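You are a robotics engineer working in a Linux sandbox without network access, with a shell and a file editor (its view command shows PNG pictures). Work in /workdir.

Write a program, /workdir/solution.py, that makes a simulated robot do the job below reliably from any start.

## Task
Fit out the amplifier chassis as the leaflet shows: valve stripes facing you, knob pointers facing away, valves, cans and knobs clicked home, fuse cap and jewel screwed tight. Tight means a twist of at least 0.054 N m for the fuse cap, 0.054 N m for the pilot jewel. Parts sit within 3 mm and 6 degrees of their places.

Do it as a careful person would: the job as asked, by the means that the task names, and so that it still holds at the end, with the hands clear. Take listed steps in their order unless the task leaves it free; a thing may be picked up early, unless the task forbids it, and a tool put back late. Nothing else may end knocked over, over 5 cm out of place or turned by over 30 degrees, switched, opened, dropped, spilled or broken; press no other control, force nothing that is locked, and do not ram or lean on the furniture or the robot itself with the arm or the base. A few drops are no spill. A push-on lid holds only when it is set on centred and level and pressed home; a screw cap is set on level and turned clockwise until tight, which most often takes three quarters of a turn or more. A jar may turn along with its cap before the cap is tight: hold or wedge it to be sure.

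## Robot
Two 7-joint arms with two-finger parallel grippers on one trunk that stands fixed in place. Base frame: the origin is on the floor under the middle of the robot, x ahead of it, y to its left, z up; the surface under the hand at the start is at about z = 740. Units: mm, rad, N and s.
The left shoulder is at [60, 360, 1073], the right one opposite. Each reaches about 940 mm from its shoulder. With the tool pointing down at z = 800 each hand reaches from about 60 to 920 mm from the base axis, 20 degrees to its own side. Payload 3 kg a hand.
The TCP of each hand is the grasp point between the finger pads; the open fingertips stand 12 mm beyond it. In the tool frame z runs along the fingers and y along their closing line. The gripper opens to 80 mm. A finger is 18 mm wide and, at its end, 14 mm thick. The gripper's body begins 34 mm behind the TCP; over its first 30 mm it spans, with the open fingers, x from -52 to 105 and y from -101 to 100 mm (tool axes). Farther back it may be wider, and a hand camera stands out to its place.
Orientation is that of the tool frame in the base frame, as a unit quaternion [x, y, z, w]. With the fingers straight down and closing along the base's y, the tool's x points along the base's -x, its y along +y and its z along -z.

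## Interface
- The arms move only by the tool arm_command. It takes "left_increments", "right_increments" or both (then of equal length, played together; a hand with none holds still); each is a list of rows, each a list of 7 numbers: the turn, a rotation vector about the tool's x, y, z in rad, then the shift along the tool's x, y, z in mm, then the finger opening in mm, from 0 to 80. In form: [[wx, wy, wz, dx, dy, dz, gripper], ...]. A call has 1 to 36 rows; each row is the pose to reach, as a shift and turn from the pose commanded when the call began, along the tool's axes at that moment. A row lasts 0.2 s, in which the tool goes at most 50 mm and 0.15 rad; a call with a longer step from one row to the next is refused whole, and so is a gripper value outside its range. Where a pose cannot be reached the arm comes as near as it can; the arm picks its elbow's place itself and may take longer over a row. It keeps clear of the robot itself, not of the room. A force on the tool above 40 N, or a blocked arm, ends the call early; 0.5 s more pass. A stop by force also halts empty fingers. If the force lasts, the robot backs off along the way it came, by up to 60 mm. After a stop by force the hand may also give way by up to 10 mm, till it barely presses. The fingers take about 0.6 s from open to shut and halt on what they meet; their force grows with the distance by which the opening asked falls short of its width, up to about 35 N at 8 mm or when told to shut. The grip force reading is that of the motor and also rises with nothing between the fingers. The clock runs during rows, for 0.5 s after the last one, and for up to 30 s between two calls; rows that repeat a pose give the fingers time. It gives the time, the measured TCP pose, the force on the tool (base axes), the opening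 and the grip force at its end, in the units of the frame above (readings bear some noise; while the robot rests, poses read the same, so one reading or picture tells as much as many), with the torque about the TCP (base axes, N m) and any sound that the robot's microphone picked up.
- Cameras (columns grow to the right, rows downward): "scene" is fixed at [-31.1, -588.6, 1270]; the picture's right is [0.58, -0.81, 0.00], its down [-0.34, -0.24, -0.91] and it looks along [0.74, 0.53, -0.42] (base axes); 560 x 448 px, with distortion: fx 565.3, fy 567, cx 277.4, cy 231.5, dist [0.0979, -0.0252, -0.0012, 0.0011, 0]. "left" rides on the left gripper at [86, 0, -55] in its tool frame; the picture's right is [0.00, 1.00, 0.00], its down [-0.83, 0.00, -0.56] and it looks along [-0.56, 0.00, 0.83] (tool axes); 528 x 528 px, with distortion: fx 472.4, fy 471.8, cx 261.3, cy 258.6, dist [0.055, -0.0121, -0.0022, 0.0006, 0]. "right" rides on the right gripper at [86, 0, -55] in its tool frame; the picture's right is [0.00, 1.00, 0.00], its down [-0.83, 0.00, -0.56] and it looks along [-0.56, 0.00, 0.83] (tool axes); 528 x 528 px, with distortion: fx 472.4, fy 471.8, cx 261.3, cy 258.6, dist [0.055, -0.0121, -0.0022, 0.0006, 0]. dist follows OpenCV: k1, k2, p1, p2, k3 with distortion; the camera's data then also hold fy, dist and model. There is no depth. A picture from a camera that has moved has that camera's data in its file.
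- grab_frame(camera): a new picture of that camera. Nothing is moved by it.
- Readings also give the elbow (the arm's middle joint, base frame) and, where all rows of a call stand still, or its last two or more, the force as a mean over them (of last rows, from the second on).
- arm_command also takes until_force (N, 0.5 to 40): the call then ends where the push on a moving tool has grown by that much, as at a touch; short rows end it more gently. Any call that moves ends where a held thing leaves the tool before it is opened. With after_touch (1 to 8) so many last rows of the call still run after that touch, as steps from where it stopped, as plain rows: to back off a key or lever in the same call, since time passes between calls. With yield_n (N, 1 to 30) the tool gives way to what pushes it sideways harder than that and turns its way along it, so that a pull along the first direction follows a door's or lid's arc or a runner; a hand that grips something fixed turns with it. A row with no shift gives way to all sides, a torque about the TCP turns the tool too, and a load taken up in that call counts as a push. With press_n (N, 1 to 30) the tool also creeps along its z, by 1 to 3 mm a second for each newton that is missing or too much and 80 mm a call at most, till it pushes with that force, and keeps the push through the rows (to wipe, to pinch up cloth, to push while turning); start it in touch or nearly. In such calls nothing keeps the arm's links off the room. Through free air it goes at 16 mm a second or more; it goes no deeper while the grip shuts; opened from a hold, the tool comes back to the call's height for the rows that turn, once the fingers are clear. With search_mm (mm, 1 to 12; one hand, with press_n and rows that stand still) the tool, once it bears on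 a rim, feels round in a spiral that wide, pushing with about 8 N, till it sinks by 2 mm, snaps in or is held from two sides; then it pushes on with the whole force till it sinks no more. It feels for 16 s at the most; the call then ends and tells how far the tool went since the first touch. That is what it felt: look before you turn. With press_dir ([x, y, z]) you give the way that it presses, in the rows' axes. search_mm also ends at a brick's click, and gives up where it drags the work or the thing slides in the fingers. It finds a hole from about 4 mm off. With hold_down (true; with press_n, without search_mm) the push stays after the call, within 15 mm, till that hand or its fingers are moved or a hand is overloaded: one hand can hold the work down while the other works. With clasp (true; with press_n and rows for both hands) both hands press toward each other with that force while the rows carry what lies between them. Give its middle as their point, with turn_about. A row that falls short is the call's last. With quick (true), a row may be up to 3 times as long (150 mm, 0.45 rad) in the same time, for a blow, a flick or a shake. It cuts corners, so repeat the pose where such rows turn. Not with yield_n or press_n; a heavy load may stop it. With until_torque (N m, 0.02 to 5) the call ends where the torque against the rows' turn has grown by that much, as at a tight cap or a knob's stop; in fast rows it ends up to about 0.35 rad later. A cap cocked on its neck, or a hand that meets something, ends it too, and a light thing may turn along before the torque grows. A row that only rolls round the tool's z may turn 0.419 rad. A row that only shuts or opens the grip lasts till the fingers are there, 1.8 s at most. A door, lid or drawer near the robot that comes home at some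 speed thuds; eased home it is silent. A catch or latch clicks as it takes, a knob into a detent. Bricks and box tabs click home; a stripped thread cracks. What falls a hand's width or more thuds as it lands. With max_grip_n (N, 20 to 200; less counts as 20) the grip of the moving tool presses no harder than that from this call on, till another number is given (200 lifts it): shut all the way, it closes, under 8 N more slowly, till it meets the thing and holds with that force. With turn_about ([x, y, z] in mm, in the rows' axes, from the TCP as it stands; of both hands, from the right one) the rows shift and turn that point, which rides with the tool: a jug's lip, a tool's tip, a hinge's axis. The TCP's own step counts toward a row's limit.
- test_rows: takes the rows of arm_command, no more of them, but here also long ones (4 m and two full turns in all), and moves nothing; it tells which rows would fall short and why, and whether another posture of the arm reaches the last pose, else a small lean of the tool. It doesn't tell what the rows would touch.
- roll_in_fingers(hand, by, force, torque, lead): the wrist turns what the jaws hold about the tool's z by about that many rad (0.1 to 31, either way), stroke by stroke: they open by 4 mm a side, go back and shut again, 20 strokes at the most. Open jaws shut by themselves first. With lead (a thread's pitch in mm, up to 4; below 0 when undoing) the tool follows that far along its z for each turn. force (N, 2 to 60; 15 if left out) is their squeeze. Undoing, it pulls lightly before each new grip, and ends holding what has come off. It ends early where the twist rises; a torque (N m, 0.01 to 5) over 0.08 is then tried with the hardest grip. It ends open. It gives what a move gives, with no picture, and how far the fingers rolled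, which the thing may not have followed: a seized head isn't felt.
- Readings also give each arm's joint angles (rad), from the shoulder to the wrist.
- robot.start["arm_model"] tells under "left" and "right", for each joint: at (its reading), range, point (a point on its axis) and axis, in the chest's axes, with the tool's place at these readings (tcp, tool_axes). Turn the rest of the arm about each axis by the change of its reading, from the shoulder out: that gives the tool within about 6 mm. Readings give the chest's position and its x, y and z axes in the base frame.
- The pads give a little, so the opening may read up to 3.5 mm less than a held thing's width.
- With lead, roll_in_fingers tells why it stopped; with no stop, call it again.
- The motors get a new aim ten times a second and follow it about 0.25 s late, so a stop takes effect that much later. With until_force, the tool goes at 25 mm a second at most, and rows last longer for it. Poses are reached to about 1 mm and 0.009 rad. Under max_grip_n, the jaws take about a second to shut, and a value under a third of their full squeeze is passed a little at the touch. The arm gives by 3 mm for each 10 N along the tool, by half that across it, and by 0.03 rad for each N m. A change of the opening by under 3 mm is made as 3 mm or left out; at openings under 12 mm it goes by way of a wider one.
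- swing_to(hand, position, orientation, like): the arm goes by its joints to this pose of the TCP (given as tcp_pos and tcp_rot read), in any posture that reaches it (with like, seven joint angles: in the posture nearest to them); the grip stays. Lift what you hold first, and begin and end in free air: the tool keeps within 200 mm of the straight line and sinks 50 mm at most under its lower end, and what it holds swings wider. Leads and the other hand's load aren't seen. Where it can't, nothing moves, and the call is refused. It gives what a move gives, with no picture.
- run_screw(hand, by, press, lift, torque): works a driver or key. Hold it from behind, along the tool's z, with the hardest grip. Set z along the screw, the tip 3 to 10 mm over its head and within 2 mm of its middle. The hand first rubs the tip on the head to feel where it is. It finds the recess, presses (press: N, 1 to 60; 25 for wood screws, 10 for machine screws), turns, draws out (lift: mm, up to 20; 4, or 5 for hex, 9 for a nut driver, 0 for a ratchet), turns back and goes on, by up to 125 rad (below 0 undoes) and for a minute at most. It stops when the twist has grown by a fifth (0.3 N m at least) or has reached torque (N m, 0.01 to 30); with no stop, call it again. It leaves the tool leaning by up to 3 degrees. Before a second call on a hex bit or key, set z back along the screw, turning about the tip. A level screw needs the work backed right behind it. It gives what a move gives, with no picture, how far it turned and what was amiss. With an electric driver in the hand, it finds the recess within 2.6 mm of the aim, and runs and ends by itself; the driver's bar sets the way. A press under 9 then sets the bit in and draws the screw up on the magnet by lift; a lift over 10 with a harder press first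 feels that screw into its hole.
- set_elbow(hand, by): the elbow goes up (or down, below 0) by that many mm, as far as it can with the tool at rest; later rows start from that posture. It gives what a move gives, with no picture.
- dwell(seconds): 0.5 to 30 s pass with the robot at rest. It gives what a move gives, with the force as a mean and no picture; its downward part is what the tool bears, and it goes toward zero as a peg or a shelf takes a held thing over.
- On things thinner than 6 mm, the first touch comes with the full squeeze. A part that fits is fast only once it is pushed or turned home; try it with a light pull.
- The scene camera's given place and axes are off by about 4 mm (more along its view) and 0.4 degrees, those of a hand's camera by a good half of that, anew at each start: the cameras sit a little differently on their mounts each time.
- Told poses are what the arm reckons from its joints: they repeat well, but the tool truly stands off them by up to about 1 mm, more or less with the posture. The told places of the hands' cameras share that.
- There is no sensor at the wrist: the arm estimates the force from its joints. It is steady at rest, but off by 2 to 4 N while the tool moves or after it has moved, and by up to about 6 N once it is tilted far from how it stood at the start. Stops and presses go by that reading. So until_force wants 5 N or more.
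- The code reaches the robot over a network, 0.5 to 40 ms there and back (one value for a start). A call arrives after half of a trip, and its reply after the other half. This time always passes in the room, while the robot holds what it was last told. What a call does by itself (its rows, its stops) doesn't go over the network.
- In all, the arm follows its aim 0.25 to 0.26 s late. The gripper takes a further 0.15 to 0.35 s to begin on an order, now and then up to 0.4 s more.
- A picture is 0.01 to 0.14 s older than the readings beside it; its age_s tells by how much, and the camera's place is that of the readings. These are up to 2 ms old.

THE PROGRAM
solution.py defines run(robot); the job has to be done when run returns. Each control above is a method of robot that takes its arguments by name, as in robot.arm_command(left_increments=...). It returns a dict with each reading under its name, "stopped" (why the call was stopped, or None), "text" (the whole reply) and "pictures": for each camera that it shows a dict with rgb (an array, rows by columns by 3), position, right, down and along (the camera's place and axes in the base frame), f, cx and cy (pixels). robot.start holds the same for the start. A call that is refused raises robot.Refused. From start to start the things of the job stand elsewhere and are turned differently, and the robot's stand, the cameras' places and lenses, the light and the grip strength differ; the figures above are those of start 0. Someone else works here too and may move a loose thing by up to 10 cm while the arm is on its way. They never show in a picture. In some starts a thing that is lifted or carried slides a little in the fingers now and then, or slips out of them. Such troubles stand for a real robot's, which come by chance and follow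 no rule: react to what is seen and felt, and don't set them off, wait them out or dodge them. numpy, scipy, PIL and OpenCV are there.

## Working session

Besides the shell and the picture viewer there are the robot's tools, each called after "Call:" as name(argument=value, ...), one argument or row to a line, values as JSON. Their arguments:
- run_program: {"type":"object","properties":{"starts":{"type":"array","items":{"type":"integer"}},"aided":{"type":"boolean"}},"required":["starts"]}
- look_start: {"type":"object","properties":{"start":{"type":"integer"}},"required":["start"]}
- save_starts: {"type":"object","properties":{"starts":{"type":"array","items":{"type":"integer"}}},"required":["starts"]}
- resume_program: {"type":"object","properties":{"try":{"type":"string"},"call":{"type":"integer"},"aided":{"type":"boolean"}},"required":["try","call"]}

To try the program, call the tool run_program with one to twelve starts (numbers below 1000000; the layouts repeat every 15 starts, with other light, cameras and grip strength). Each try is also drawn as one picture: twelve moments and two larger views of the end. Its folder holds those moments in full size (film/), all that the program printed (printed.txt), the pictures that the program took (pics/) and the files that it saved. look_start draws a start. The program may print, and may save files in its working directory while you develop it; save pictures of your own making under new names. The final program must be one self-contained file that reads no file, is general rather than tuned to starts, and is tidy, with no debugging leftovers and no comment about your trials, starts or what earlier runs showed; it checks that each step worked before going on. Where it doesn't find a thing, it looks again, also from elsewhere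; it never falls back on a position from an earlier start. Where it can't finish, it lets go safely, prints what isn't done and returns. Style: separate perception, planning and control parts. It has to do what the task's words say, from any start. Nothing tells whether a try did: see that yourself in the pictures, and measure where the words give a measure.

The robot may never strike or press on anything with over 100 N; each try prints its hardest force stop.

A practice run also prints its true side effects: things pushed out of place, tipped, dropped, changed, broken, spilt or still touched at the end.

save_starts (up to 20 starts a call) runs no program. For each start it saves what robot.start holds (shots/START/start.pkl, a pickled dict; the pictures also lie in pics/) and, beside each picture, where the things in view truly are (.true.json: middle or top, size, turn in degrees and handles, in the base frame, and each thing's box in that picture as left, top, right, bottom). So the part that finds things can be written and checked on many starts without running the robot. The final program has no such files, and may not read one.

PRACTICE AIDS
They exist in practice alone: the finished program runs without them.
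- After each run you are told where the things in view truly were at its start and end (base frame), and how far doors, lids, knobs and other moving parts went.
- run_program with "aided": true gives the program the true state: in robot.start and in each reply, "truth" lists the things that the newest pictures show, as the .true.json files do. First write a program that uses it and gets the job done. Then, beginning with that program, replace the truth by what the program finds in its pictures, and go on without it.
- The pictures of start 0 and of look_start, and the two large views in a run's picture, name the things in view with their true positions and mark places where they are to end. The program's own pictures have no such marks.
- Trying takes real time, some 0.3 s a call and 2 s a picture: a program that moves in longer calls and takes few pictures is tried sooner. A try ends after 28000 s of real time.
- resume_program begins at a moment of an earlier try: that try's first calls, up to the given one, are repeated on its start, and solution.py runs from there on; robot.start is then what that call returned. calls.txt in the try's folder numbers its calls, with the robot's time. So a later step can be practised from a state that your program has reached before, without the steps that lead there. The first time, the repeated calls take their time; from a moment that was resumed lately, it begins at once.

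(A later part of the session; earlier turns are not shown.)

```bash
cd /workdir/dev; cat src/60_skills.py
```

```text
# =============================================================================
# Control: handling parts
# =============================================================================

class Hands:
    """The moves by which a part is picked up, shifted, passed on and put down."""

    FAINT = 0.13            # edges that agree less than this with a picture are not those of the part

    def __init__(self, bench):
        self.bench, self.scene = bench, bench.scene

    def take(self, arm, part):
        """Shuts the jaws on a part."""
        arm.set_jaws(0, max_grip_n=200)
        print('take', arm.side, part.kind.name, 'opening', arm.opening)  #D
        if not max(part.kind.width - 7, 2.5) < arm.opening < part.kind.width + 1.5:
            arm.set_jaws(max(arm.opening, part.kind.width) + 8)
            arm.move(arm.pose @ shift(z=-STANDOFF), 12)
            raise Trouble(f"the jaws did not shut on the {part.kind.name}")
        grip = inverse(arm.pose) @ part.pose
        station = held_at(grip)
        squared = frame_along(axis(grip) * [1, 0, 1], grip[:3, 0], apply(grip, station) * [1, 0, 1]) @ shift(*-station)
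        arm.part, part.grip = part, squared

    def let_go(self, arm, play=PLAY):
        part, arm.part = arm.part, None
        part.pose, part.grip = arm.pose @ part.grip, None
        arm.set_jaws(part.kind.width + play)
        return part

    def check_grip(self, arm):
        """Measures with the hand's own camera how the part lies in the fingers."""
        part, view = arm.part, self.bench.view(arm)
        grip, agreement = fit_in_hand(part.kind, arm.pose, part.grip, view)
        if agreement < 2 * self.FAINT:
            about = shift(z=PAD_MIDDLE)
            slid = [about @ turn(Y, swing) @ inverse(about) @ part.grip @ shift(z=slide) for swing, slide in zip(*grid((-22, 0, 22), (-14, 0, 14)))]
            other, better = max((fit_in_hand(part.kind, arm.pose, guess, view, 8) for guess in slid), key=lambda fit: fit[1])
            grip, agreement = (other, better) if better > agreement + 0.06 else (grip, agreement)
        print('grip', arm.side, 'agree %.2f' % agreement, 'moved', apply(grip, part.kind.middle) - apply(part.grip, part.kind.middle), '%.1f deg' % angle_between(axis(grip), axis(part.grip)), GRIP(grip))  #D
        if agreement > self.FAINT:
            part.grip = grip
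        part.pose = arm.pose @ part.grip
        part.read_mark([view])
        TRUTH(self.bench, part)  #D

    def pick_up(self, pick):
        arm, part = pick.arm, pick.part
        self.bench.park(self.bench.other(arm))
        arm.set_jaws(pick.opening)
        self.bench.travel(arm, part.pose @ pick.grasp @ shift(z=-STANDOFF))
        view = self.bench.view(arm)
        neighbours = [solid for other in self.scene.loose if other is not part for solid in other.solids()]
        pose, agreement = track(part.kind, part.pose, view, neighbours)
        colour = colour_score(part.kind, pose[None], [Colours(view)])[0][0]
        print('track agree %.2f colour %.2f' % (agreement, colour), 'moved', apply(pose, part.kind.middle) - part.middle)  #D
        if agreement + 0.5 * colour < 0.25:
            raise Trouble(f"the {part.kind.name} has been moved")
        part.pose = pose
        goal = pose @ pick.grasp
        arm.reach(goal @ shift(z=-STANDOFF + 12), within=0.5)
        short = arm.feel(goal, 9)
        print('descent short %.1f' % short)  #D
        if short > 3.5:
            arm.move(goal @ shift(z=-STANDOFF), 12)
            raise Trouble(f"the fingers met something on their way to the {part.kind.name}")
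        self.take(arm, part)
        self.scene.loose.remove(part)
        arm.follow(shift(z=np.array([0, 10, 70])) @ arm.pose, np.array([5, 15]))
        self.check_grip(arm)

    def drag(self, arm, start, end):
        """Presses the shut fingertips on a part and draws it over the ground."""
        self.bench.park(self.bench.other(arm))
        arm.set_jaws(0)
        self.bench.travel(arm, shift(z=22) @ start)
        arm.feel(shift(z=-8) @ start, 5, 4)
        down = (-arm.pose[2, :3]).tolist()
        arm.stay(3, press_n=5, press_dir=down)
        arm.move(shift(*origin(end) - origin(start)) @ arm.pose, 2, press_n=5, press_dir=down)
        arm.follow(shift(z=np.array([0, 4, 45])) @ arm.pose, np.array([1, 15]))

    def set_down(self, arm, effort=None):
        """Leaves the held part in the open, where it can be picked up in a better grasp."""
        self.bench.park(self.bench.other(arm))
        pose = plan_set_down(arm, self.bench.arms, self.scene.obstacles(), effort)
        if pose is None:
            raise Trouble(f"there is no room to set the {arm.part.kind.name} down")
        self.bench.travel(arm, shift(z=35) @ pose @ inverse(arm.part.grip))
        self.check_grip(arm)
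        goal = pose @ turn(Z, heading(inverse(pose) @ arm.part.pose)) @ inverse(arm.part.grip)
        arm.reach(shift(z=20) @ goal, within=0.5)
        arm.feel(shift(z=-3) @ goal, 6, 3)
        self.scene.loose.append(self.let_go(arm))
        arm.move(arm.pose @ shift(z=-STANDOFF), 12)

    def meet(self, holder, guest, visits):
        """Brings the guest before the held part, for the first of the visits that can be made; returns that one."""
        opening = holder.part.kind.width + PLAY
        guest.set_jaws(opening)
        for visit in visits[:10]:
            meetings = plan_meetings(holder, guest, visit, STANDOFF, opening, self.scene.obstacles())
            for hold, wait in itertools.islice(meetings, 3):
                try:
                    if max(gap(holder.pose, hold)) > 1:
                        if clearance(hold[None], moving_points(holder), arm_solids(guest), 60)[0] < 50 or gap(holder.pose, guest.pose)[0] < 200:
                            self.bench.park(guest)
                        self.bench.travel(holder, hold)
                    self.bench.travel(guest, wait)
                    return visit
                except Lost:
                    raise
                except Trouble as trouble:
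                    print('meet:', trouble)  #D
                    continue
        raise Trouble(f"the hands cannot meet at the {holder.part.kind.name}")

    def hand_over(self, holder, visits):
        """Passes the part to the other hand, unless what that hand sees of it calls for another plan."""
        guest, part = self.bench.other(holder), holder.part
        print('visits', [GRIP(inverse(v)) for v in visits[:3]])  #D
        visit = self.meet(holder, guest, visits)
        planned = part.grip
        self.check_grip(holder)
        view = self.bench.view(guest)
        grip, agreement = fit_in_hand(part.kind, holder.pose, part.grip, view)
        if agreement > self.FAINT:
            part.pose = holder.pose @ grip
        print('guest', GRIP(inverse(visit)), 'agree %.2f' % agreement, 'moved', part.middle - apply(holder.pose @ part.grip, part.kind.middle))  #D
        part.read_mark([view])
        distance, angle = gap(planned @ shift(*part.kind.middle), part.grip @ shift(*part.kind.middle))
        if distance > 6 or angle > 9:
            return
        if share_part(part.kind, inverse(part.grip), visit[None])[0] < 2:
            return
        goal = part.pose @ visit
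        guest.reach(goal @ shift(z=-STANDOFF + 10), within=0.5)
        if guest.feel(goal, 10) > 4:
            guest.move(goal @ shift(z=-STANDOFF), 12)
            raise Trouble(f"the {guest.side} hand met something on its way to the {part.kind.name}")
        self.take(guest, part)
        holder.part = None
        holder.set_jaws(part.kind.width + PLAY)
        holder.move(holder.pose @ shift(z=-STANDOFF), 12)
        guest.stay()
        self.bench.park(holder)
        self.check_grip(guest)


class Fitter:
    """The moves by which a held part is made fast in its seat."""

    NUDGES = [(0, 0), (1, 0), (-1, 0), (0, 1), (0, -1), (2, 0), (-2, 0)]    # in units of the seat's play, x towards the camera
    PUSH = 26               # N
    SCREW_GRIP = 26         # N; at this the fingers slip long before a thread strips
    TIGHT = 0.08            # N m

    def __init__(self, hands):
        self.hands, self.bench, self.scene, self.redone = hands, hands.bench, hands.scene, set()

    @staticmethod
    def height(arm, seat):
        """How far the held part stands above its seat."""
        return origin(arm.pose @ arm.part.grip)[2] - origin(seat.pose)[2]

    def lift_out(self, arm, seat):
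        arm.move(shift(z=seat.entry + 12 - self.height(arm, seat)) @ arm.pose, 5)

    def aim(self, arm, seat):
        """Measures the grip anew above a seat, and returns the tool pose that puts the part on it."""
        self.hands.check_grip(arm)
        part = arm.part
        goal = seat.pose @ turn(Z, 0 if seat.kind in MARKED else heading(part.pose)) @ inverse(part.grip)
        room = hand_room(goal[None], seat.kind.width + 6, self.scene.around(seat), floor=-1)[0]
        if room < -1 or not is_final(seat.kind, inverse(part.grip)) or (seat.kind in MARKED and not part.marked):
            raise Trouble(f"the {seat.kind.name} has slid in the fingers")
        return goal

    def enter(self, arm, seat):
        """Lowers the part until it rests in its seat, trying a little to each side if it does not go in."""
        for attempt, nudge_by in enumerate(self.NUDGES):
            goal = self.aim(arm, seat)
            goal = shift(*apply(turn(Z, heading(goal)), seat.play * np.array([*nudge_by, 0]))) @ goal
            arm.reach(shift(z=seat.entry + 4) @ goal, 6)
            arm.feel(shift(z=-1.5) @ goal, 7, 3)
            print('touch at %.1f' % self.height(arm, seat), 'nudge', nudge_by, arm.force)  #D
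            if seat.kind is FUSE and attempt > 2 and self.height(arm, seat) > seat.catch:
                arm.press(8, search_mm=2)
            if self.height(arm, seat) < seat.catch:
                return
            self.lift_out(arm, seat)
        raise Trouble(f"the {seat} does not go in")

    def push_home(self, arm, seat):
        """Presses the part until it clicks.  If it sticks, it is rocked about its axis and pressed in a fresh grip."""
        arm.sounds.clear()
        about = shift(*origin(seat.pose))
        for rock in (0, 2.5, 5):
            if rock:
                arm.press(14, about @ turn(Z, rock * np.sin(np.linspace(0, 2 * np.pi, 17))) @ inverse(about) @ arm.pose)
                arm.set_jaws(seat.kind.width + 4)
                arm.set_jaws(0)
            arm.press(30 if rock else self.PUSH)
            print('pressed', rock, 'to %.1f' % self.height(arm, seat), arm.sounds, arm.force)  #D
            if any("snap" in sound or "click" in sound for sound in arm.sounds):
                return
        self.lift_out(arm, seat)
        raise Trouble(f"the {seat} did not click")

    def screw_home(self, arm, seat, stroke):
        """Turns the part clockwise, stroke by stroke, until it has twice held against the fingers' twist."""
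        about = frame_along(Z, X, origin(arm.pose @ arm.part.grip))
        start, angles, held = inverse(about) @ arm.pose, np.linspace(0, -stroke, stroke // 6 + 1), 0
        for turned in range(0, 1200, stroke):
            sunk = np.minimum((turned - angles) / 360, 2) * THREAD_PITCH
            arm.follow(about @ turn(Z, angles) @ shift(z=-sunk) @ start, turn_speed=7.5, max_grip_n=self.SCREW_GRIP)
            twist = arm.read("wrist_torque")[2]
            op = arm.opening  #D
            arm.set_jaws(seat.kind.width + 8)
            twist -= arm.read("wrist_torque")[2]
            print('stroke', turned + stroke, 'twist %.3f' % twist, op, arm.force, arm.sounds)  #D
            held = held + 1 if twist > self.TIGHT else 0
            if held >= 2 and turned >= 720:
                return
            arm.follow(about @ turn(Z, angles[::-1]) @ shift(z=-sunk[-1]) @ start, turn_speed=7.5)
            arm.set_jaws(0)
        return  #D
        self.lift_out(arm, seat)
        raise Trouble(f"the {seat} does not get tight")

    def sits_right(self, arm, seat):
        """Whether the hand's camera shows the part in its seat, upright and turned as it should be."""
        view = self.bench.view(arm)
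        pose, agreement = track(seat.kind, seat.pose, view, self.scene.installed())
        part = Part(seat.kind, pose)
        part.read_mark([view])
        off = inverse(seat.pose) @ part.pose
        print('SEATED', seat, 'agree %.2f' % agreement, 'off', origin(off), 'tilt %.1f yaw %.1f' % (angle_between(axis(off), Z), heading(off)))  #D
        TRUTH(self.bench, part)  #D
        return agreement > 0.2 and origin(off)[2] < 2.5 and (not part.marked or abs(heading(off)) < 4.5)

    def install(self, arm, seat, tool, stroke):
        """Puts the held part on its seat, makes it fast, and checks it; one that sits badly is taken off again."""
        self.bench.park(self.bench.other(arm))
        self.bench.travel(arm, shift(z=seat.entry + 12) @ tool)
        self.enter(arm, seat)
        if seat.fastening == CLICKED:
            self.push_home(arm, seat)
        elif seat.fastening == SCREWED:
            self.screw_home(arm, seat, stroke)
        part, seated = self.hands.let_go(arm, 8), arm.pose
        arm.follow(shift(z=np.array([0, 20, 50])) @ seated, np.array([6, 15]))
        if not self.sits_right(arm, seat):
            if seat.fastening != SCREWED and seat not in self.redone:
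                self.redone.add(seat)
                arm.feel(seated, 9)
                self.hands.take(arm, part)
                self.lift_out(arm, seat)
                raise Trouble(f"the {seat} did not sit right")
            print(f"The {seat} could not be seen to sit right.")
        self.scene.fitted[seat] = Part(seat.kind, seat.pose)
```

```bash
cd /workdir/dev; cat src/70_task.py debug.py
```

```text
# =============================================================================
# The job
# =============================================================================

class Job:
    """Fits one part after the other, and gets over what goes wrong on the way."""

    MOST_STEPS = 36

    def __init__(self, bench):
        self.bench, self.scene, self.hands = bench, bench.scene, Hands(bench)
        self.fitter, self.failed_grasps = Fitter(self.hands), []
        self.surveys, self.unfound = 0, self.scene.missing()
        self.setbacks = 0       # steps that have failed in the present grip

    @property
    def holder(self):
        return next((arm for arm in self.bench.arms if arm.part), None)

    def plan_pick(self, part, routes):
        return plan_pick(self.bench.arms, part, self.scene.obstacles(part), routes.effort, self.failed_grasps)

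    def fetch(self, routes):
        """Picks up the handiest part for a seat, or drags one to where that can be done."""
        parts = [part for part in self.scene.loose if part.kind is routes.kind]
        if not parts or self.scene.missing() > self.unfound:
            self.surveys += 1
            self.bench.survey(15 * (self.surveys % 3))
            self.unfound = self.scene.missing()
            return
        picks = [pick for pick in (self.plan_pick(part, routes) for part in parts) if pick]
        pick = min(picks, key=lambda pick: pick.cost, default=None)
        part = pick.part if pick else parts[0]
        arm = pick.arm if pick else min(self.bench.arms, key=lambda arm: length(arm.chain.points[0] - part.middle))
        part = self.bench.inspect(arm, part)
        TRUTH(self.bench, part)  #D
        pick = self.plan_pick(part, routes)
        print('PICK', pick and (pick.arm.side, GRIP(inverse(pick.grasp)), pick.opening, 'cost %.1f effort %.1f' % (pick.cost, pick.effort)))  #D
        if pick is None or pick.cost - 1.2 * pick.effort > 9:
            drag = plan_drag(self.bench.arms, part, self.scene.obstacles(part))
            print('DRAG', drag and (drag[0].side, origin(drag[1]), origin(drag[2])))  #D
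            if drag:
                self.hands.drag(*drag)
                part.pose = shift(*0.7 * (origin(drag[2]) - origin(drag[1]))) @ part.pose
                return
        if pick is None:
            raise Trouble(f"the {part.kind.name} cannot be got at")
        self.failed_grasps.append(part.pose @ pick.grasp)
        self.hands.pick_up(pick)
        self.failed_grasps.pop()

    def step(self, seat, routes):
        """Does what brings a part nearer to its seat; a grip that keeps failing is given up."""
        arm = self.holder
        if arm is None:
            return self.fetch(routes)
        if self.setbacks < 2 and (arm.part.marked or seat.kind not in MARKED):
            seating = plan_seating(arm, seat, arm.part.grip, self.scene.around(seat))
            if seating:
                return self.fitter.install(arm, seat, *seating)
        if self.setbacks < 4 and routes.by_hand:
            visits = routes.visits(self.bench.other(arm), inverse(arm.part.grip))[0]
            if len(visits):
                return self.hands.hand_over(arm, visits)
        self.hands.set_down(arm, routes.effort)

    def fit(self, seat):
        """Tells whether the seat got its part."""
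        print('=====', seat)  #D
        routes = Routes(self.bench.arms, seat, self.scene.around(seat))
        for _ in range(self.MOST_STEPS):
            holder = self.holder
            try:
                self.step(seat, routes)
            except Trouble as trouble:
                print(f"{seat}: {trouble}")
                self.setbacks += 1
            if self.holder is None or self.holder is not holder:
                self.setbacks = 0
            if seat in self.scene.fitted:
                return True
            if OVERTIME(): return False  #D
        return False

    def finish(self):
        """Puts down what is still held, and takes both hands away."""
        for arm in self.bench.arms:
            try:
                if arm.part:
                    self.hands.set_down(arm)
                self.bench.park(arm)
            except Trouble as trouble:
                print(trouble)


def run(robot):
    bench = Bench(robot)
    try:
        bench.explore()
    except Trouble as trouble:
        print(f"Nothing was fitted: {trouble}.")
        return
    job = Job(bench)
    SHOW(bench)  #D
    for seat in SEATS:
        if SKIP(seat): continue  #D
        if not job.fit(seat):
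            GIVE_UP(job, seat)  #D
            break
    job.finish()
    missing = [str(seat) for seat in SEATS if seat not in bench.scene.fitted]
    print("Not done: " + ", ".join(missing) if missing else "All parts are fitted.")

# ---------------------------------------------------------------- development only
import builtins as _b, pickle as _pk, time as _time, traceback as _tb
np.set_printoptions(precision=1,suppress=True,linewidth=200)
_logf=None
def print(*a,**k):
    global _logf
    if _logf is None: _logf=open('log.txt','w')
    _b.print('[%d %.0f]'%(_Rec.n,_Rec.clock),*a,**k,file=_logf,flush=True)
class _Rec:
    n=0; clock=0; truth=None
    def __init__(s,r):
        s._r=r; s.start=r.start; s.Refused=r.Refused; s.f=open('rec.pkl','wb'); s._put('start',{},r.start)
    def _put(s,name,kw,r):
        d={k:v for k,v in r.items() if k!='pictures'}
        d['pictures']={c:{k:v for k,v in p.items() if k!='rgb'} for c,p in (r.get('pictures') or {}).items()}
        _pk.dump((name,kw,d),s.f); s.f.flush()
        if r.get('truth'): _Rec.truth=r['truth']
        _Rec.clock=r.get('clock',_Rec.clock)
    def __getattr__(s,name):
        def call(**kw):
            try: r=getattr(s._r,name)(**kw)
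            except s._r.Refused as e:
                print('REFUSED',name,e); _pk.dump((name,kw,{'refused':str(e)}),s.f); raise
            _Rec.n+=1; s._put(name,kw,r)
            ex=[l for l in r['text'].split('\n') if l and not l.startswith(('left_','right_','chest','clock','left joints','right joints','taken','every row','stops so far')) and 'changed by as much' not in l]
            if ex: print('   >>',name,[e[:160] for e in ex])
            return r
        return call
def GRIP(grip):
    g=inverse(grip); a=-axis(g); pitch=angle_between(a,Z); cam=g[:3,0]
    return 's%.0f p%.0f r%.0f'%(apply(g,Z*3)[2],pitch*np.sign(-g[2,0]+1e-6),np.degrees(np.arctan2(-g[0,1],g[1,1]))%360-180)
def TRUTH(bench,part):
    a=bench.arms[0] if not bench.arms[1].part else bench.arms[1]
    mine='%s %s ax %s mk %s%.0f'%(part.kind.name.split()[0],part.middle,np.round(axis(part.pose),2).tolist(),'' if part.marked else '?',heading(part.pose))
    T=[t for t in (_Rec.truth or []) if t['name']==part.kind.name]
    if not T: print('   mine',mine); return
    t=min(T,key=lambda t:length(apply(a.base,np.array(t['centre'],float))-part.middle))
    print('   mine',mine,'| err',part.middle-apply(a.base,np.array(t['centre'],float)),'true yaw',t['yaw'],'tilt',t['tilt'],'my tilt %.0f'%angle_between(axis(part.pose),Z))
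def SHOW(bench):
    for a in bench.arms: print(a.side,'chassis',origin(inverse(a.base)),'mount',origin(a.mount))
    print('loose',[(p.kind.name.split()[0][:4]+p.kind.name.split()[-1][0],*p.middle[:2].astype(int).tolist()) for p in bench.scene.loose])
def GIVE_UP(job,seat): print('GAVE UP',seat); _b.print('GAVE UP',seat)
LIMIT=2000; ONLY=None
def OVERTIME(): return _Rec.clock>LIMIT
def SKIP(seat): return ONLY is not None and SEATS.index(seat) not in ONLY
_view=Bench.view
def _logged_view(self,arm):
    v=_view(self,arm)
    _pk.dump(('view',{},dict(refused=1,side=arm.side,tool=v.tool,mount=v.mount,base=arm.base,opening=arm.opening,mat_tone=arm.mat_tone,other=(self.other(arm).pose,self.other(arm).opening),n=_Rec.n,
        held=[(a.side,a.part.kind.name,a.part.grip,a.pose) for a in self.arms if a.part],loose=[(p.kind.name,p.pose) for p in self.scene.loose] if self.scene else [],
        fitted=[SEATS.index(s) for s in self.scene.fitted] if self.scene else [])),arm.robot.f)
    return v
Bench.view=_logged_view
_run=run
def run(robot):
    t=_time.time()
    try: _run(_Rec(robot))
    except Exception:
        print(_tb.format_exc()); _b.print(_tb.format_exc()[-600:])
    print('real %.0f cpu %.0f'%(_time.time()-t,_time.process_time()))
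```

```bash
cd /workdir/dev; cat src/30_view.py src/32_fit.py
```

```text
# =============================================================================
# Perception: pictures and the chassis
# =============================================================================

def lookup(image, pixels):
    """Bilinear samples of an image at pixels (any shape by 2)."""
    flat = np.nan_to_num(pixels.reshape(-1, 2)).astype(np.float32)
    padded = np.pad(flat, ((0, -len(flat) % 512 + 512), (0, 0))).reshape(-1, 512, 2)
    values = cv2.remap(image, padded, None, cv2.INTER_LINEAR, borderMode=cv2.BORDER_REPLICATE)
    return values.reshape((-1,) + image.shape[2:])[:len(flat)].reshape(pixels.shape[:-1] + image.shape[2:])


def blur(image, sigma):
    return cv2.GaussianBlur(image, (0, 0), sigma)


class View:
    """A picture, the pose of the hand that took it, and the solids that may hide things in it."""

    def __init__(self, picture, tool, mount, hands=(), fixed=(), mat_tone=None):
        self.rgb = picture["rgb"].astype(np.float32)
        self.grey = np.log(self.rgb.mean(2) + 8)
        self.focal = np.array([picture["f"], picture["fy"]], float)
        self.centre = np.array([picture["cx"], picture["cy"]], float)
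        self.lens = np.array(picture["dist"], float)
        self.tool, self.mount, self.hands, self.fixed = tool, mount, list(hands), list(fixed)
        self.smoothed, self.mat_tone = {}, mat_tone

    def smooth(self, sigma):
        sigma = round(sigma * 2) / 2
        if sigma not in self.smoothed:
            self.smoothed[sigma] = blur(self.rgb, sigma)
        return self.smoothed[sigma]

    @property
    def pose(self):
        return self.tool @ self.mount

    @property
    def eye(self):
        return origin(self.pose)

    def project(self, points, pose=None):
        pose = self.pose if pose is None else pose
        local = (points - origin(pose)) @ pose[:3, :3]
        x, y = np.clip(np.moveaxis(local[..., :2] / np.maximum(local[..., 2:], 1e-3), -1, 0), -1, 1)
        k1, k2, p1, p2, k3 = self.lens
        r2 = x * x + y * y
        radial = 1 + r2 * (k1 + r2 * (k2 + r2 * k3))
        bent = [x * radial + 2 * p1 * x * y + p2 * (r2 + 2 * x * x), y * radial + p1 * (r2 + 2 * y * y) + 2 * p2 * x * y]
        return np.stack(bent, -1) * self.focal + self.centre

    def shows(self, points, others=()):
        """Which points lie inside the picture and behind none of the solids."""
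        pixels = self.project(points)
        shown = np.all((pixels > 3) & (pixels < np.array(self.grey.shape[::-1]) - 4), -1)
        for solid in [*self.hands, *self.fixed, *others]:
            shown &= ~solid.blocks(self.eye, points)
        return shown

    def covered_by(self, solids, grow=0):
        """A mask of the pixels on which the solids lie."""
        mask = np.zeros(self.grey.shape, np.uint8)
        for solid in solids:
            points = solid.surface(max(solid.half.max() / 10, 4))
            points = points[(points - self.eye) @ axis(self.pose) > 15]
            if len(points) > 2:
                cv2.fillConvexPoly(mask, cv2.convexHull(np.round(self.project(points)).astype(np.int32)), 1)
        return cv2.dilate(mask, np.ones((2 * grow + 1,) * 2)) > 0

    @cached_property
    def tones(self):
        """For each pixel: log brightness, red against green, and green against blue."""
        red, green, blue = np.moveaxis(np.log(self.smooth(1.0) + 4), 2, 0)
        return np.stack([(red + green + blue) / 3, red - green, green - blue], 2)

    def plan_view(self, image, pose, half, step):
        """The image as it lies on a square of a pose's xy plane: rows along x, columns along y."""
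        ticks = np.arange(-half, half + step / 2, step)
        points = apply(pose, np.stack(grid(ticks, ticks, [0]), -1)).reshape(len(ticks), len(ticks), 3)
        return lookup(image, self.project(points)), ticks, points


def circle(radius, degrees):
    angles = np.radians(degrees)
    return radius * np.stack([np.cos(angles), np.sin(angles), 0 * angles], -1)


@dataclass
class Landmark:
    """A ring of dots on the chassis: the pin holes of a socket or the dial round a shaft."""
    centre: np.ndarray
    dots: np.ndarray
    dot_radius: float
    sign: int

    def response(self, patch, step):
        """How well the ring fits round each pixel of a plan view of the grey image."""
        size = self.dot_radius / step
        spots = self.sign * (blur(patch, 0.6 * size) - blur(patch, 1.4 * size))
        each = np.sort([ndimage.shift(spots, -dot[:2] / step, order=1) for dot in self.dots], 0)
        return each.mean(0), each[1]


PIN_HOLES = circle(8.75, np.arange(22.5, 360, 45))
DIAL_DOTS = circle(15.0, np.arange(-135, 136, 33.75))
LANDMARKS = ([Landmark(np.array([x, y, SOCKET_TOP]), PIN_HOLES, 1.6, -1) for x, y in SOCKETS]
             + [Landmark(np.array([x, y, DECK_PRINT]), DIAL_DOTS, 1.0, 1) for x, y in SHAFTS])


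def find_chassis(view, around):
    """The rough pose of the chassis from the pattern of its sockets, or None."""
    step, socket = 1.0, LANDMARKS[0]
    plane = shift(around[0], around[1], TABLE_HEIGHT - TABLE_LEVEL + SOCKET_TOP)
    patch, ticks, points = view.plan_view(view.grey, plane, 300, step)
    holes = blur(patch, 7 / step) - blur(patch, 2.5 / step)
    pins = blur(patch, 1.4 * socket.dot_radius / step) - blur(patch, 0.6 * socket.dot_radius / step)
    ring = np.mean([ndimage.shift(pins, dot[:2] / step, order=1) for dot in circle(8.75, np.arange(0, 360, 15))], 0)
    likely = np.clip(np.minimum(holes / 0.25, ring / 0.025), 0, 1) * view.shows(points)
    likely = blur(cv2.dilate(likely.astype(np.float32), np.ones((5, 5))), 1.0)
    best_score, best = 0, None
    for yaw in np.arange(-24, 24.1, 1.0):
        spots = apply(turn(Z, yaw), np.c_[SOCKETS, np.zeros(len(SOCKETS))])
        score = sum(np.roll(likely, -np.round(spot[:2] / step).astype(int), (0, 1)) for spot in spots)
        if score.max() > best_score:
            row, column = np.unravel_index(score.argmax(), score.shape)
            best_score, best = score.max(), plane @ shift(ticks[row], ticks[column], -SOCKET_TOP) @ turn(Z, yaw)
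    return best if best_score > 4.2 else None


def sight_landmarks(view, chassis, search, others=()):
    """Landmarks seen within some mm of where they are expected: chassis points and their pixels."""
    step, found = 0.33, []
    for mark in LANDMARKS:
        place = chassis @ shift(*mark.centre)
        if view.shows(apply(place, mark.dots * 1.15), others).sum() < len(mark.dots):
            continue
        patch, ticks, _ = view.plan_view(view.grey, place, length(mark.dots[0]) + search + 4, step)
        mean, weakest = mark.response(patch, step)
        inside = np.maximum.outer(abs(ticks), abs(ticks)) <= search
        peak = np.array(np.unravel_index(np.argmax(np.where(inside, mean + weakest, -np.inf)), mean.shape))
        peak += np.array(np.unravel_index(mean[peak[0] - 1:peak[0] + 2, peak[1] - 1:peak[1] + 2].argmax(), (3, 3))) - 1
        if weakest[tuple(peak)] < max(0.02, 0.35 * mean[tuple(peak)]):
            continue
        lines = (mean[peak[0] - 1:peak[0] + 2, peak[1]], mean[peak[0], peak[1] - 1:peak[1] + 2])
        fine = [np.clip((a - c) / (2 * min(a - 2 * b + c, -1e-9)), -1, 1) for a, b, c in lines]
        found.append(np.r_[mark.centre, view.project(apply(place, np.r_[ticks[peak] + np.array(fine) * step, 0]))])
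    found = np.reshape(found, (-1, 5))
    return found[:, :3], found[:, 3:]


def calibrate(views, chassis):
    """The camera's true place on the hand, and the chassis as this arm reckons it."""
    sightings = [(view, *sight_landmarks(view, chassis, 7)) for view in views]
    sightings = [s for s in sightings if len(s[1]) >= 4]
    if len(sightings) < 3:
        return None

    def unpack(x):
        return CAMERA @ nudge(x[:6]), chassis @ nudge([*x[6:9], 0, 0, x[9]])

    def misfit(x):
        mount, placed = unpack(x)
        errors = [view.project(apply(placed, points), view.tool @ mount) - pixels for view, points, pixels in sightings]
        return np.r_[np.concatenate(errors).ravel(), x[:3] / 2.5, x[3:6] / 0.25]

    fit = least_squares(misfit, np.zeros(10), loss="soft_l1")
    return unpack(fit.x) if np.median(abs(fit.fun)) < 1.0 else None


# =============================================================================
# Perception: fitting the shape of a part to pictures
# =============================================================================

def contour(kind, eye):
    """Edges of a part as seen from a point in its frame: points, tangents, weights and styles."""
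    bearing, distance = np.degrees(np.arctan2(eye[1], eye[0])), np.hypot(eye[0], eye[1]) + 1e-6
    pieces = []
    for r0, s0, r1, s1, weight in kind.sides:
        count = max(int(np.hypot(r1 - r0, s1 - s0) / 2.2), 2)
        along = (np.arange(count) + 0.7) / (count + 0.4)
        radii, heights = r0 + along * (r1 - r0), s0 + along * (s1 - s0)
        cosine = (radii + (r0 - r1) / (s1 - s0) * (heights - eye[2])) / distance
        for side in (-1, 1):
            outward = circle(1, bearing + side * np.degrees(np.arccos(np.clip(cosine, -1, 1))))
            pieces.append((outward * radii[:, None] + Z * heights[:, None], unit(outward * (r1 - r0) + Z * (s1 - s0)),
                           weight * (abs(cosine) < 1), np.full(count, STEP)))
    for radius, height, weight, style in kind.rims:
        angles = np.linspace(-180, 180, max(int(radius * 2.6), 16), endpoint=False)
        near = abs(angles) < 80 if style else np.ones(len(angles))
        pieces.append((circle(radius, bearing + angles) + Z * height, circle(1, bearing + angles + 90),
                       weight * near, np.full(len(angles), style)))
    points, tangents, weights, styles = (np.concatenate(column) for column in zip(*pieces))
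    weights = weights * length(np.cross(tangents, unit(points - eye)))
    keep = weights > 0.1
    for solid in kind.opaque:
        keep &= ~solid.blocks(eye, points)
    return points[keep], tangents[keep], weights[keep], styles[keep]


class EdgeMatch:
    """For each edge point of a part, the contrast in one view along a line across it."""

    def __init__(self, kind, pose, view, span, grain, others):
        points, tangents, weights, styles = contour(kind, apply(inverse(pose), view.eye))
        shown = view.shows(apply(pose, points), others)
        self.view, self.points, self.expected = view, points[shown], weights[shown]
        self.scale = view.focal[0] / length(apply(pose, kind.middle) - view.eye)
        world = apply(pose, self.points)
        self.pixels = view.project(world)
        along = unit(view.project(world + tangents[shown] @ pose[:3, :3].T * 0.3) - self.pixels)
        self.normals = along[:, ::-1] * [1, -1]
        width, reach = float(np.clip(grain * self.scale, 0.7, 3.0)), max(span * self.scale, 1.6)
        self.offsets = np.linspace(-reach, reach, 2 * int(np.clip(2 * reach / width, 6, 24)) + 1)
        self.contrast = self.measure(along, styles[shown], width)
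        self.strength = self.contrast / (self.contrast + 0.12)
        self.found, self.weights = self.nearest_edges()

    def measure(self, along, styles, width):
        image = self.view.smooth(width * 0.8)
        centres = self.pixels[:, None] + self.offsets[:, None] * self.normals[:, None]

        def colours(across):
            spots = centres + across * self.normals[:, None]
            return (lookup(image, spots + along[:, None] * 0.6 * self.scale)
                    + lookup(image, spots - along[:, None] * 0.6 * self.scale)) / 2

        before, after = colours(-width), colours(width)
        level = (before + after).mean(-1) / 2 + 25
        hues = [np.diff(np.log(side + 12), axis=-1) * [1.7, 1.0] for side in (before, after)]
        contrast = np.hypot((after - before).mean(-1) / level, length(hues[1] - hues[0]))
        if styles.any():
            flank = max(1.6, 1.1 * self.scale)
            middle, sign = colours(0).mean(-1), styles[:, None]
            rise = [sign * (middle - colours(side * flank).mean(-1)) for side in (-1, 1)]
            line = np.maximum(0.7 * np.minimum(*rise) + 0.3 * np.maximum(*rise), 0) * 1.6 / level
            contrast = np.where(sign != 0, line, contrast)
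        return contrast

    def nearest_edges(self):
        """For each point the offset (pixels) of the likeliest edge, and how much it counts."""
        contrast, offsets = self.contrast, self.offsets
        peak = (contrast[:, 1:-1] >= contrast[:, :-2]) & (contrast[:, 1:-1] > contrast[:, 2:])
        merit = peak * self.strength[:, 1:-1] * np.exp(-1.2 * (offsets[1:-1] / offsets[-1]) ** 2)
        rows, best = np.arange(len(merit)), merit.argmax(1) + 1
        a, b, c = (contrast[rows, best + i] for i in (-1, 0, 1))
        fine = np.clip((a - c) / (2 * np.minimum(a - 2 * b + c, -1e-9)), -1, 1)
        weights = self.expected * self.strength[rows, best] * (merit.max(1, initial=0) > 0)
        return offsets[best] + fine * (offsets[1] - offsets[0]), weights

    def moved(self, poses):
        """How far (pixels) the edge points lie along their lines, for a pose or a stack."""
        return np.sum((self.view.project(apply(poses, self.points)) - self.pixels) * self.normals, -1)

    def misfit(self, poses):
        """Distances (mm) of the edge points from their edges."""
        return (self.moved(poses) - self.found) / self.scale

    def votes(self, shifts):
        """How much edge the points meet when they move along their lines by rows of pixels."""
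        ridges = self.strength - 0.6 * ndimage.uniform_filter1d(self.strength, 9, axis=1)
        columns = np.clip(np.round((shifts - self.offsets[0]) / (self.offsets[1] - self.offsets[0])), 0, len(self.offsets) - 1)
        return ridges[np.arange(len(ridges)), columns.astype(int)] @ self.expected


def match_edges(kind, pose, views, span, grain, others):
    matches = [EdgeMatch(kind, pose, view, span, grain, others) for view in views]
    return [match for match in matches if len(match.points) > 5]


def search_edges(kind, pose, views, about, ranges, others=()):
    """The pose, among those on a grid of shifts and turns in a frame, that meets the most edges."""
    steps = np.stack(grid(*ranges), -1)
    used = np.flatnonzero(np.ptp(steps, axis=0) > 0)
    probes = about @ nudge(np.eye(6)[used] * 0.1) @ inverse(about) @ pose
    matches = match_edges(kind, pose, views, 1.4 * abs(steps[:, :3]).max(), 0.9, others)
    if not matches:
        return pose
    votes = sum(match.votes(steps[:, used] @ match.moved(probes) / 0.1) for match in matches)
    votes = votes * (1 - 0.04 * np.sum((steps[:, used] / abs(steps[:, used]).max(0)) ** 2, 1))
    return about @ nudge(steps[votes.argmax()]) @ inverse(about) @ pose


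def near_to(pose, kind, spread, tilt):
    """A prior: the part's middle lies within spread (mm, for x, y, z) and its axis within tilt of a pose."""
    def misfit(poses):
        moved = (apply(poses, kind.middle) - apply(pose, kind.middle)) / spread
        return np.concatenate([moved, (axis(poses) - axis(pose)) / np.radians(tilt)], -1)
    return misfit


def fit_edges(kind, pose, views, prior, spans=(2.5, 1.4, 0.8), others=()):
    """The pose that lays a part's edges on those of the views, and how well they agree (0 to 1)."""
    centre = shift(*kind.middle)
    probes = centre @ nudge(np.r_[np.zeros((1, 6)), np.eye(6)[:5] * 0.05]) @ inverse(centre)
    for span in spans:
        matches = match_edges(kind, pose, views, span, span / 5, others)
        if not matches:
            return pose, 0.0
        tolerance = np.concatenate([np.full(len(m.points), max(span / 3.5, 0.5 / m.scale)) for m in matches])
        weights = np.concatenate([m.weights for m in matches])
        for _ in range(4):
            errors = np.concatenate([m.misfit(pose @ probes) for m in matches], 1) / tolerance
            trust = weights / (1 + errors[0] ** 2) ** 2
            errors = np.c_[errors * np.sqrt(trust / 3), prior(pose @ probes)]
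            slopes = (errors[1:] - errors[0]).T / 0.05
            step = np.linalg.solve(slopes.T @ slopes + 1e-3 * np.eye(5), -slopes.T @ errors[0])
            pose = pose @ centre @ nudge([*step, 0]) @ inverse(centre)
    agreement = sum(m.weights @ np.exp(-(m.misfit(pose) / max(0.6, 0.9 / m.scale)) ** 2) for m in matches)
    return pose, agreement / sum(m.expected.sum() for m in matches)


def held_at(grip):
    """The point of a part's axis that lies between the pads, in the part's frame."""
    return apply(inverse(grip), Z * PAD_MIDDLE) * Z


def between_pads(kind, tool, grip):
    """A prior: the part lies near a grip, square to the pads and midway between them."""
    loose, station = near_to(tool @ grip, kind, 4.0, 8.0), held_at(grip)

    def misfit(poses):
        local = inverse(tool) @ poses
        return np.c_[loose(poses), apply(local, station)[:, 1] / 0.3, axis(local)[:, 1] / np.radians(0.8)]
    return misfit


def fit_in_hand(kind, tool, grip, view, reach=6.0):
    """The grip in which a view shows a held part, within some mm of the expected one, and the agreement.

    A view tells the distance of a short piece poorly: that is kept as expected, unless the part has clearly moved."""
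    shifts, swings = np.linspace(-reach, reach, 13), np.linspace(-1, 1, 11) * reach * 1.5
    pose = search_edges(kind, tool @ grip, [view], tool @ shift(z=PAD_MIDDLE), (shifts, [0], shifts, [0], swings, [0]))
    square = between_pads(kind, tool, inverse(tool) @ pose)
    pose, agreement = fit_edges(kind, pose, [view], square, (2.0, 1.2, 0.7))
    edges = contour(kind, apply(inverse(pose), view.eye))[0]
    edges = edges[view.shows(apply(pose, edges))]
    if len(edges) < 6:
        return grip, 0.0
    sight, station = unit(apply(pose, edges.mean(0)) - view.eye), held_at(grip)
    moved = apply(pose, station) - apply(tool @ grip, station)
    seen_within, expected_within = 0.5 if np.ptp(edges[:, 2]) > 50 else 2.0, 0.8 + length(np.cross(moved, sight))
    pose = shift(*-sight * (moved @ sight) / (1 + (expected_within / seen_within) ** 2)) @ pose
    depth = apply(pose, station) @ sight

    def prior(poses):
        return np.c_[square(poses), (apply(poses, station) @ sight - depth) / 0.1]

    return inverse(tool) @ fit_edges(kind, pose, [view], prior, (1.0, 0.6))[0], agreement


def track(kind, pose, view, others=()):
    """The pose of a part in a new view, a few mm at most from the expected one, and the agreement."""
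    shifts = np.linspace(-3, 3, 13)
    about = frame(view.pose[:3, :3], apply(pose, kind.middle))
    pose = search_edges(kind, pose, [view], about, (shifts, shifts, [0], [0], [0], [0]), others)
    return fit_edges(kind, pose, [view], near_to(pose, kind, 1.0, 1.5), (1.6, 1.0, 0.6), others)
```

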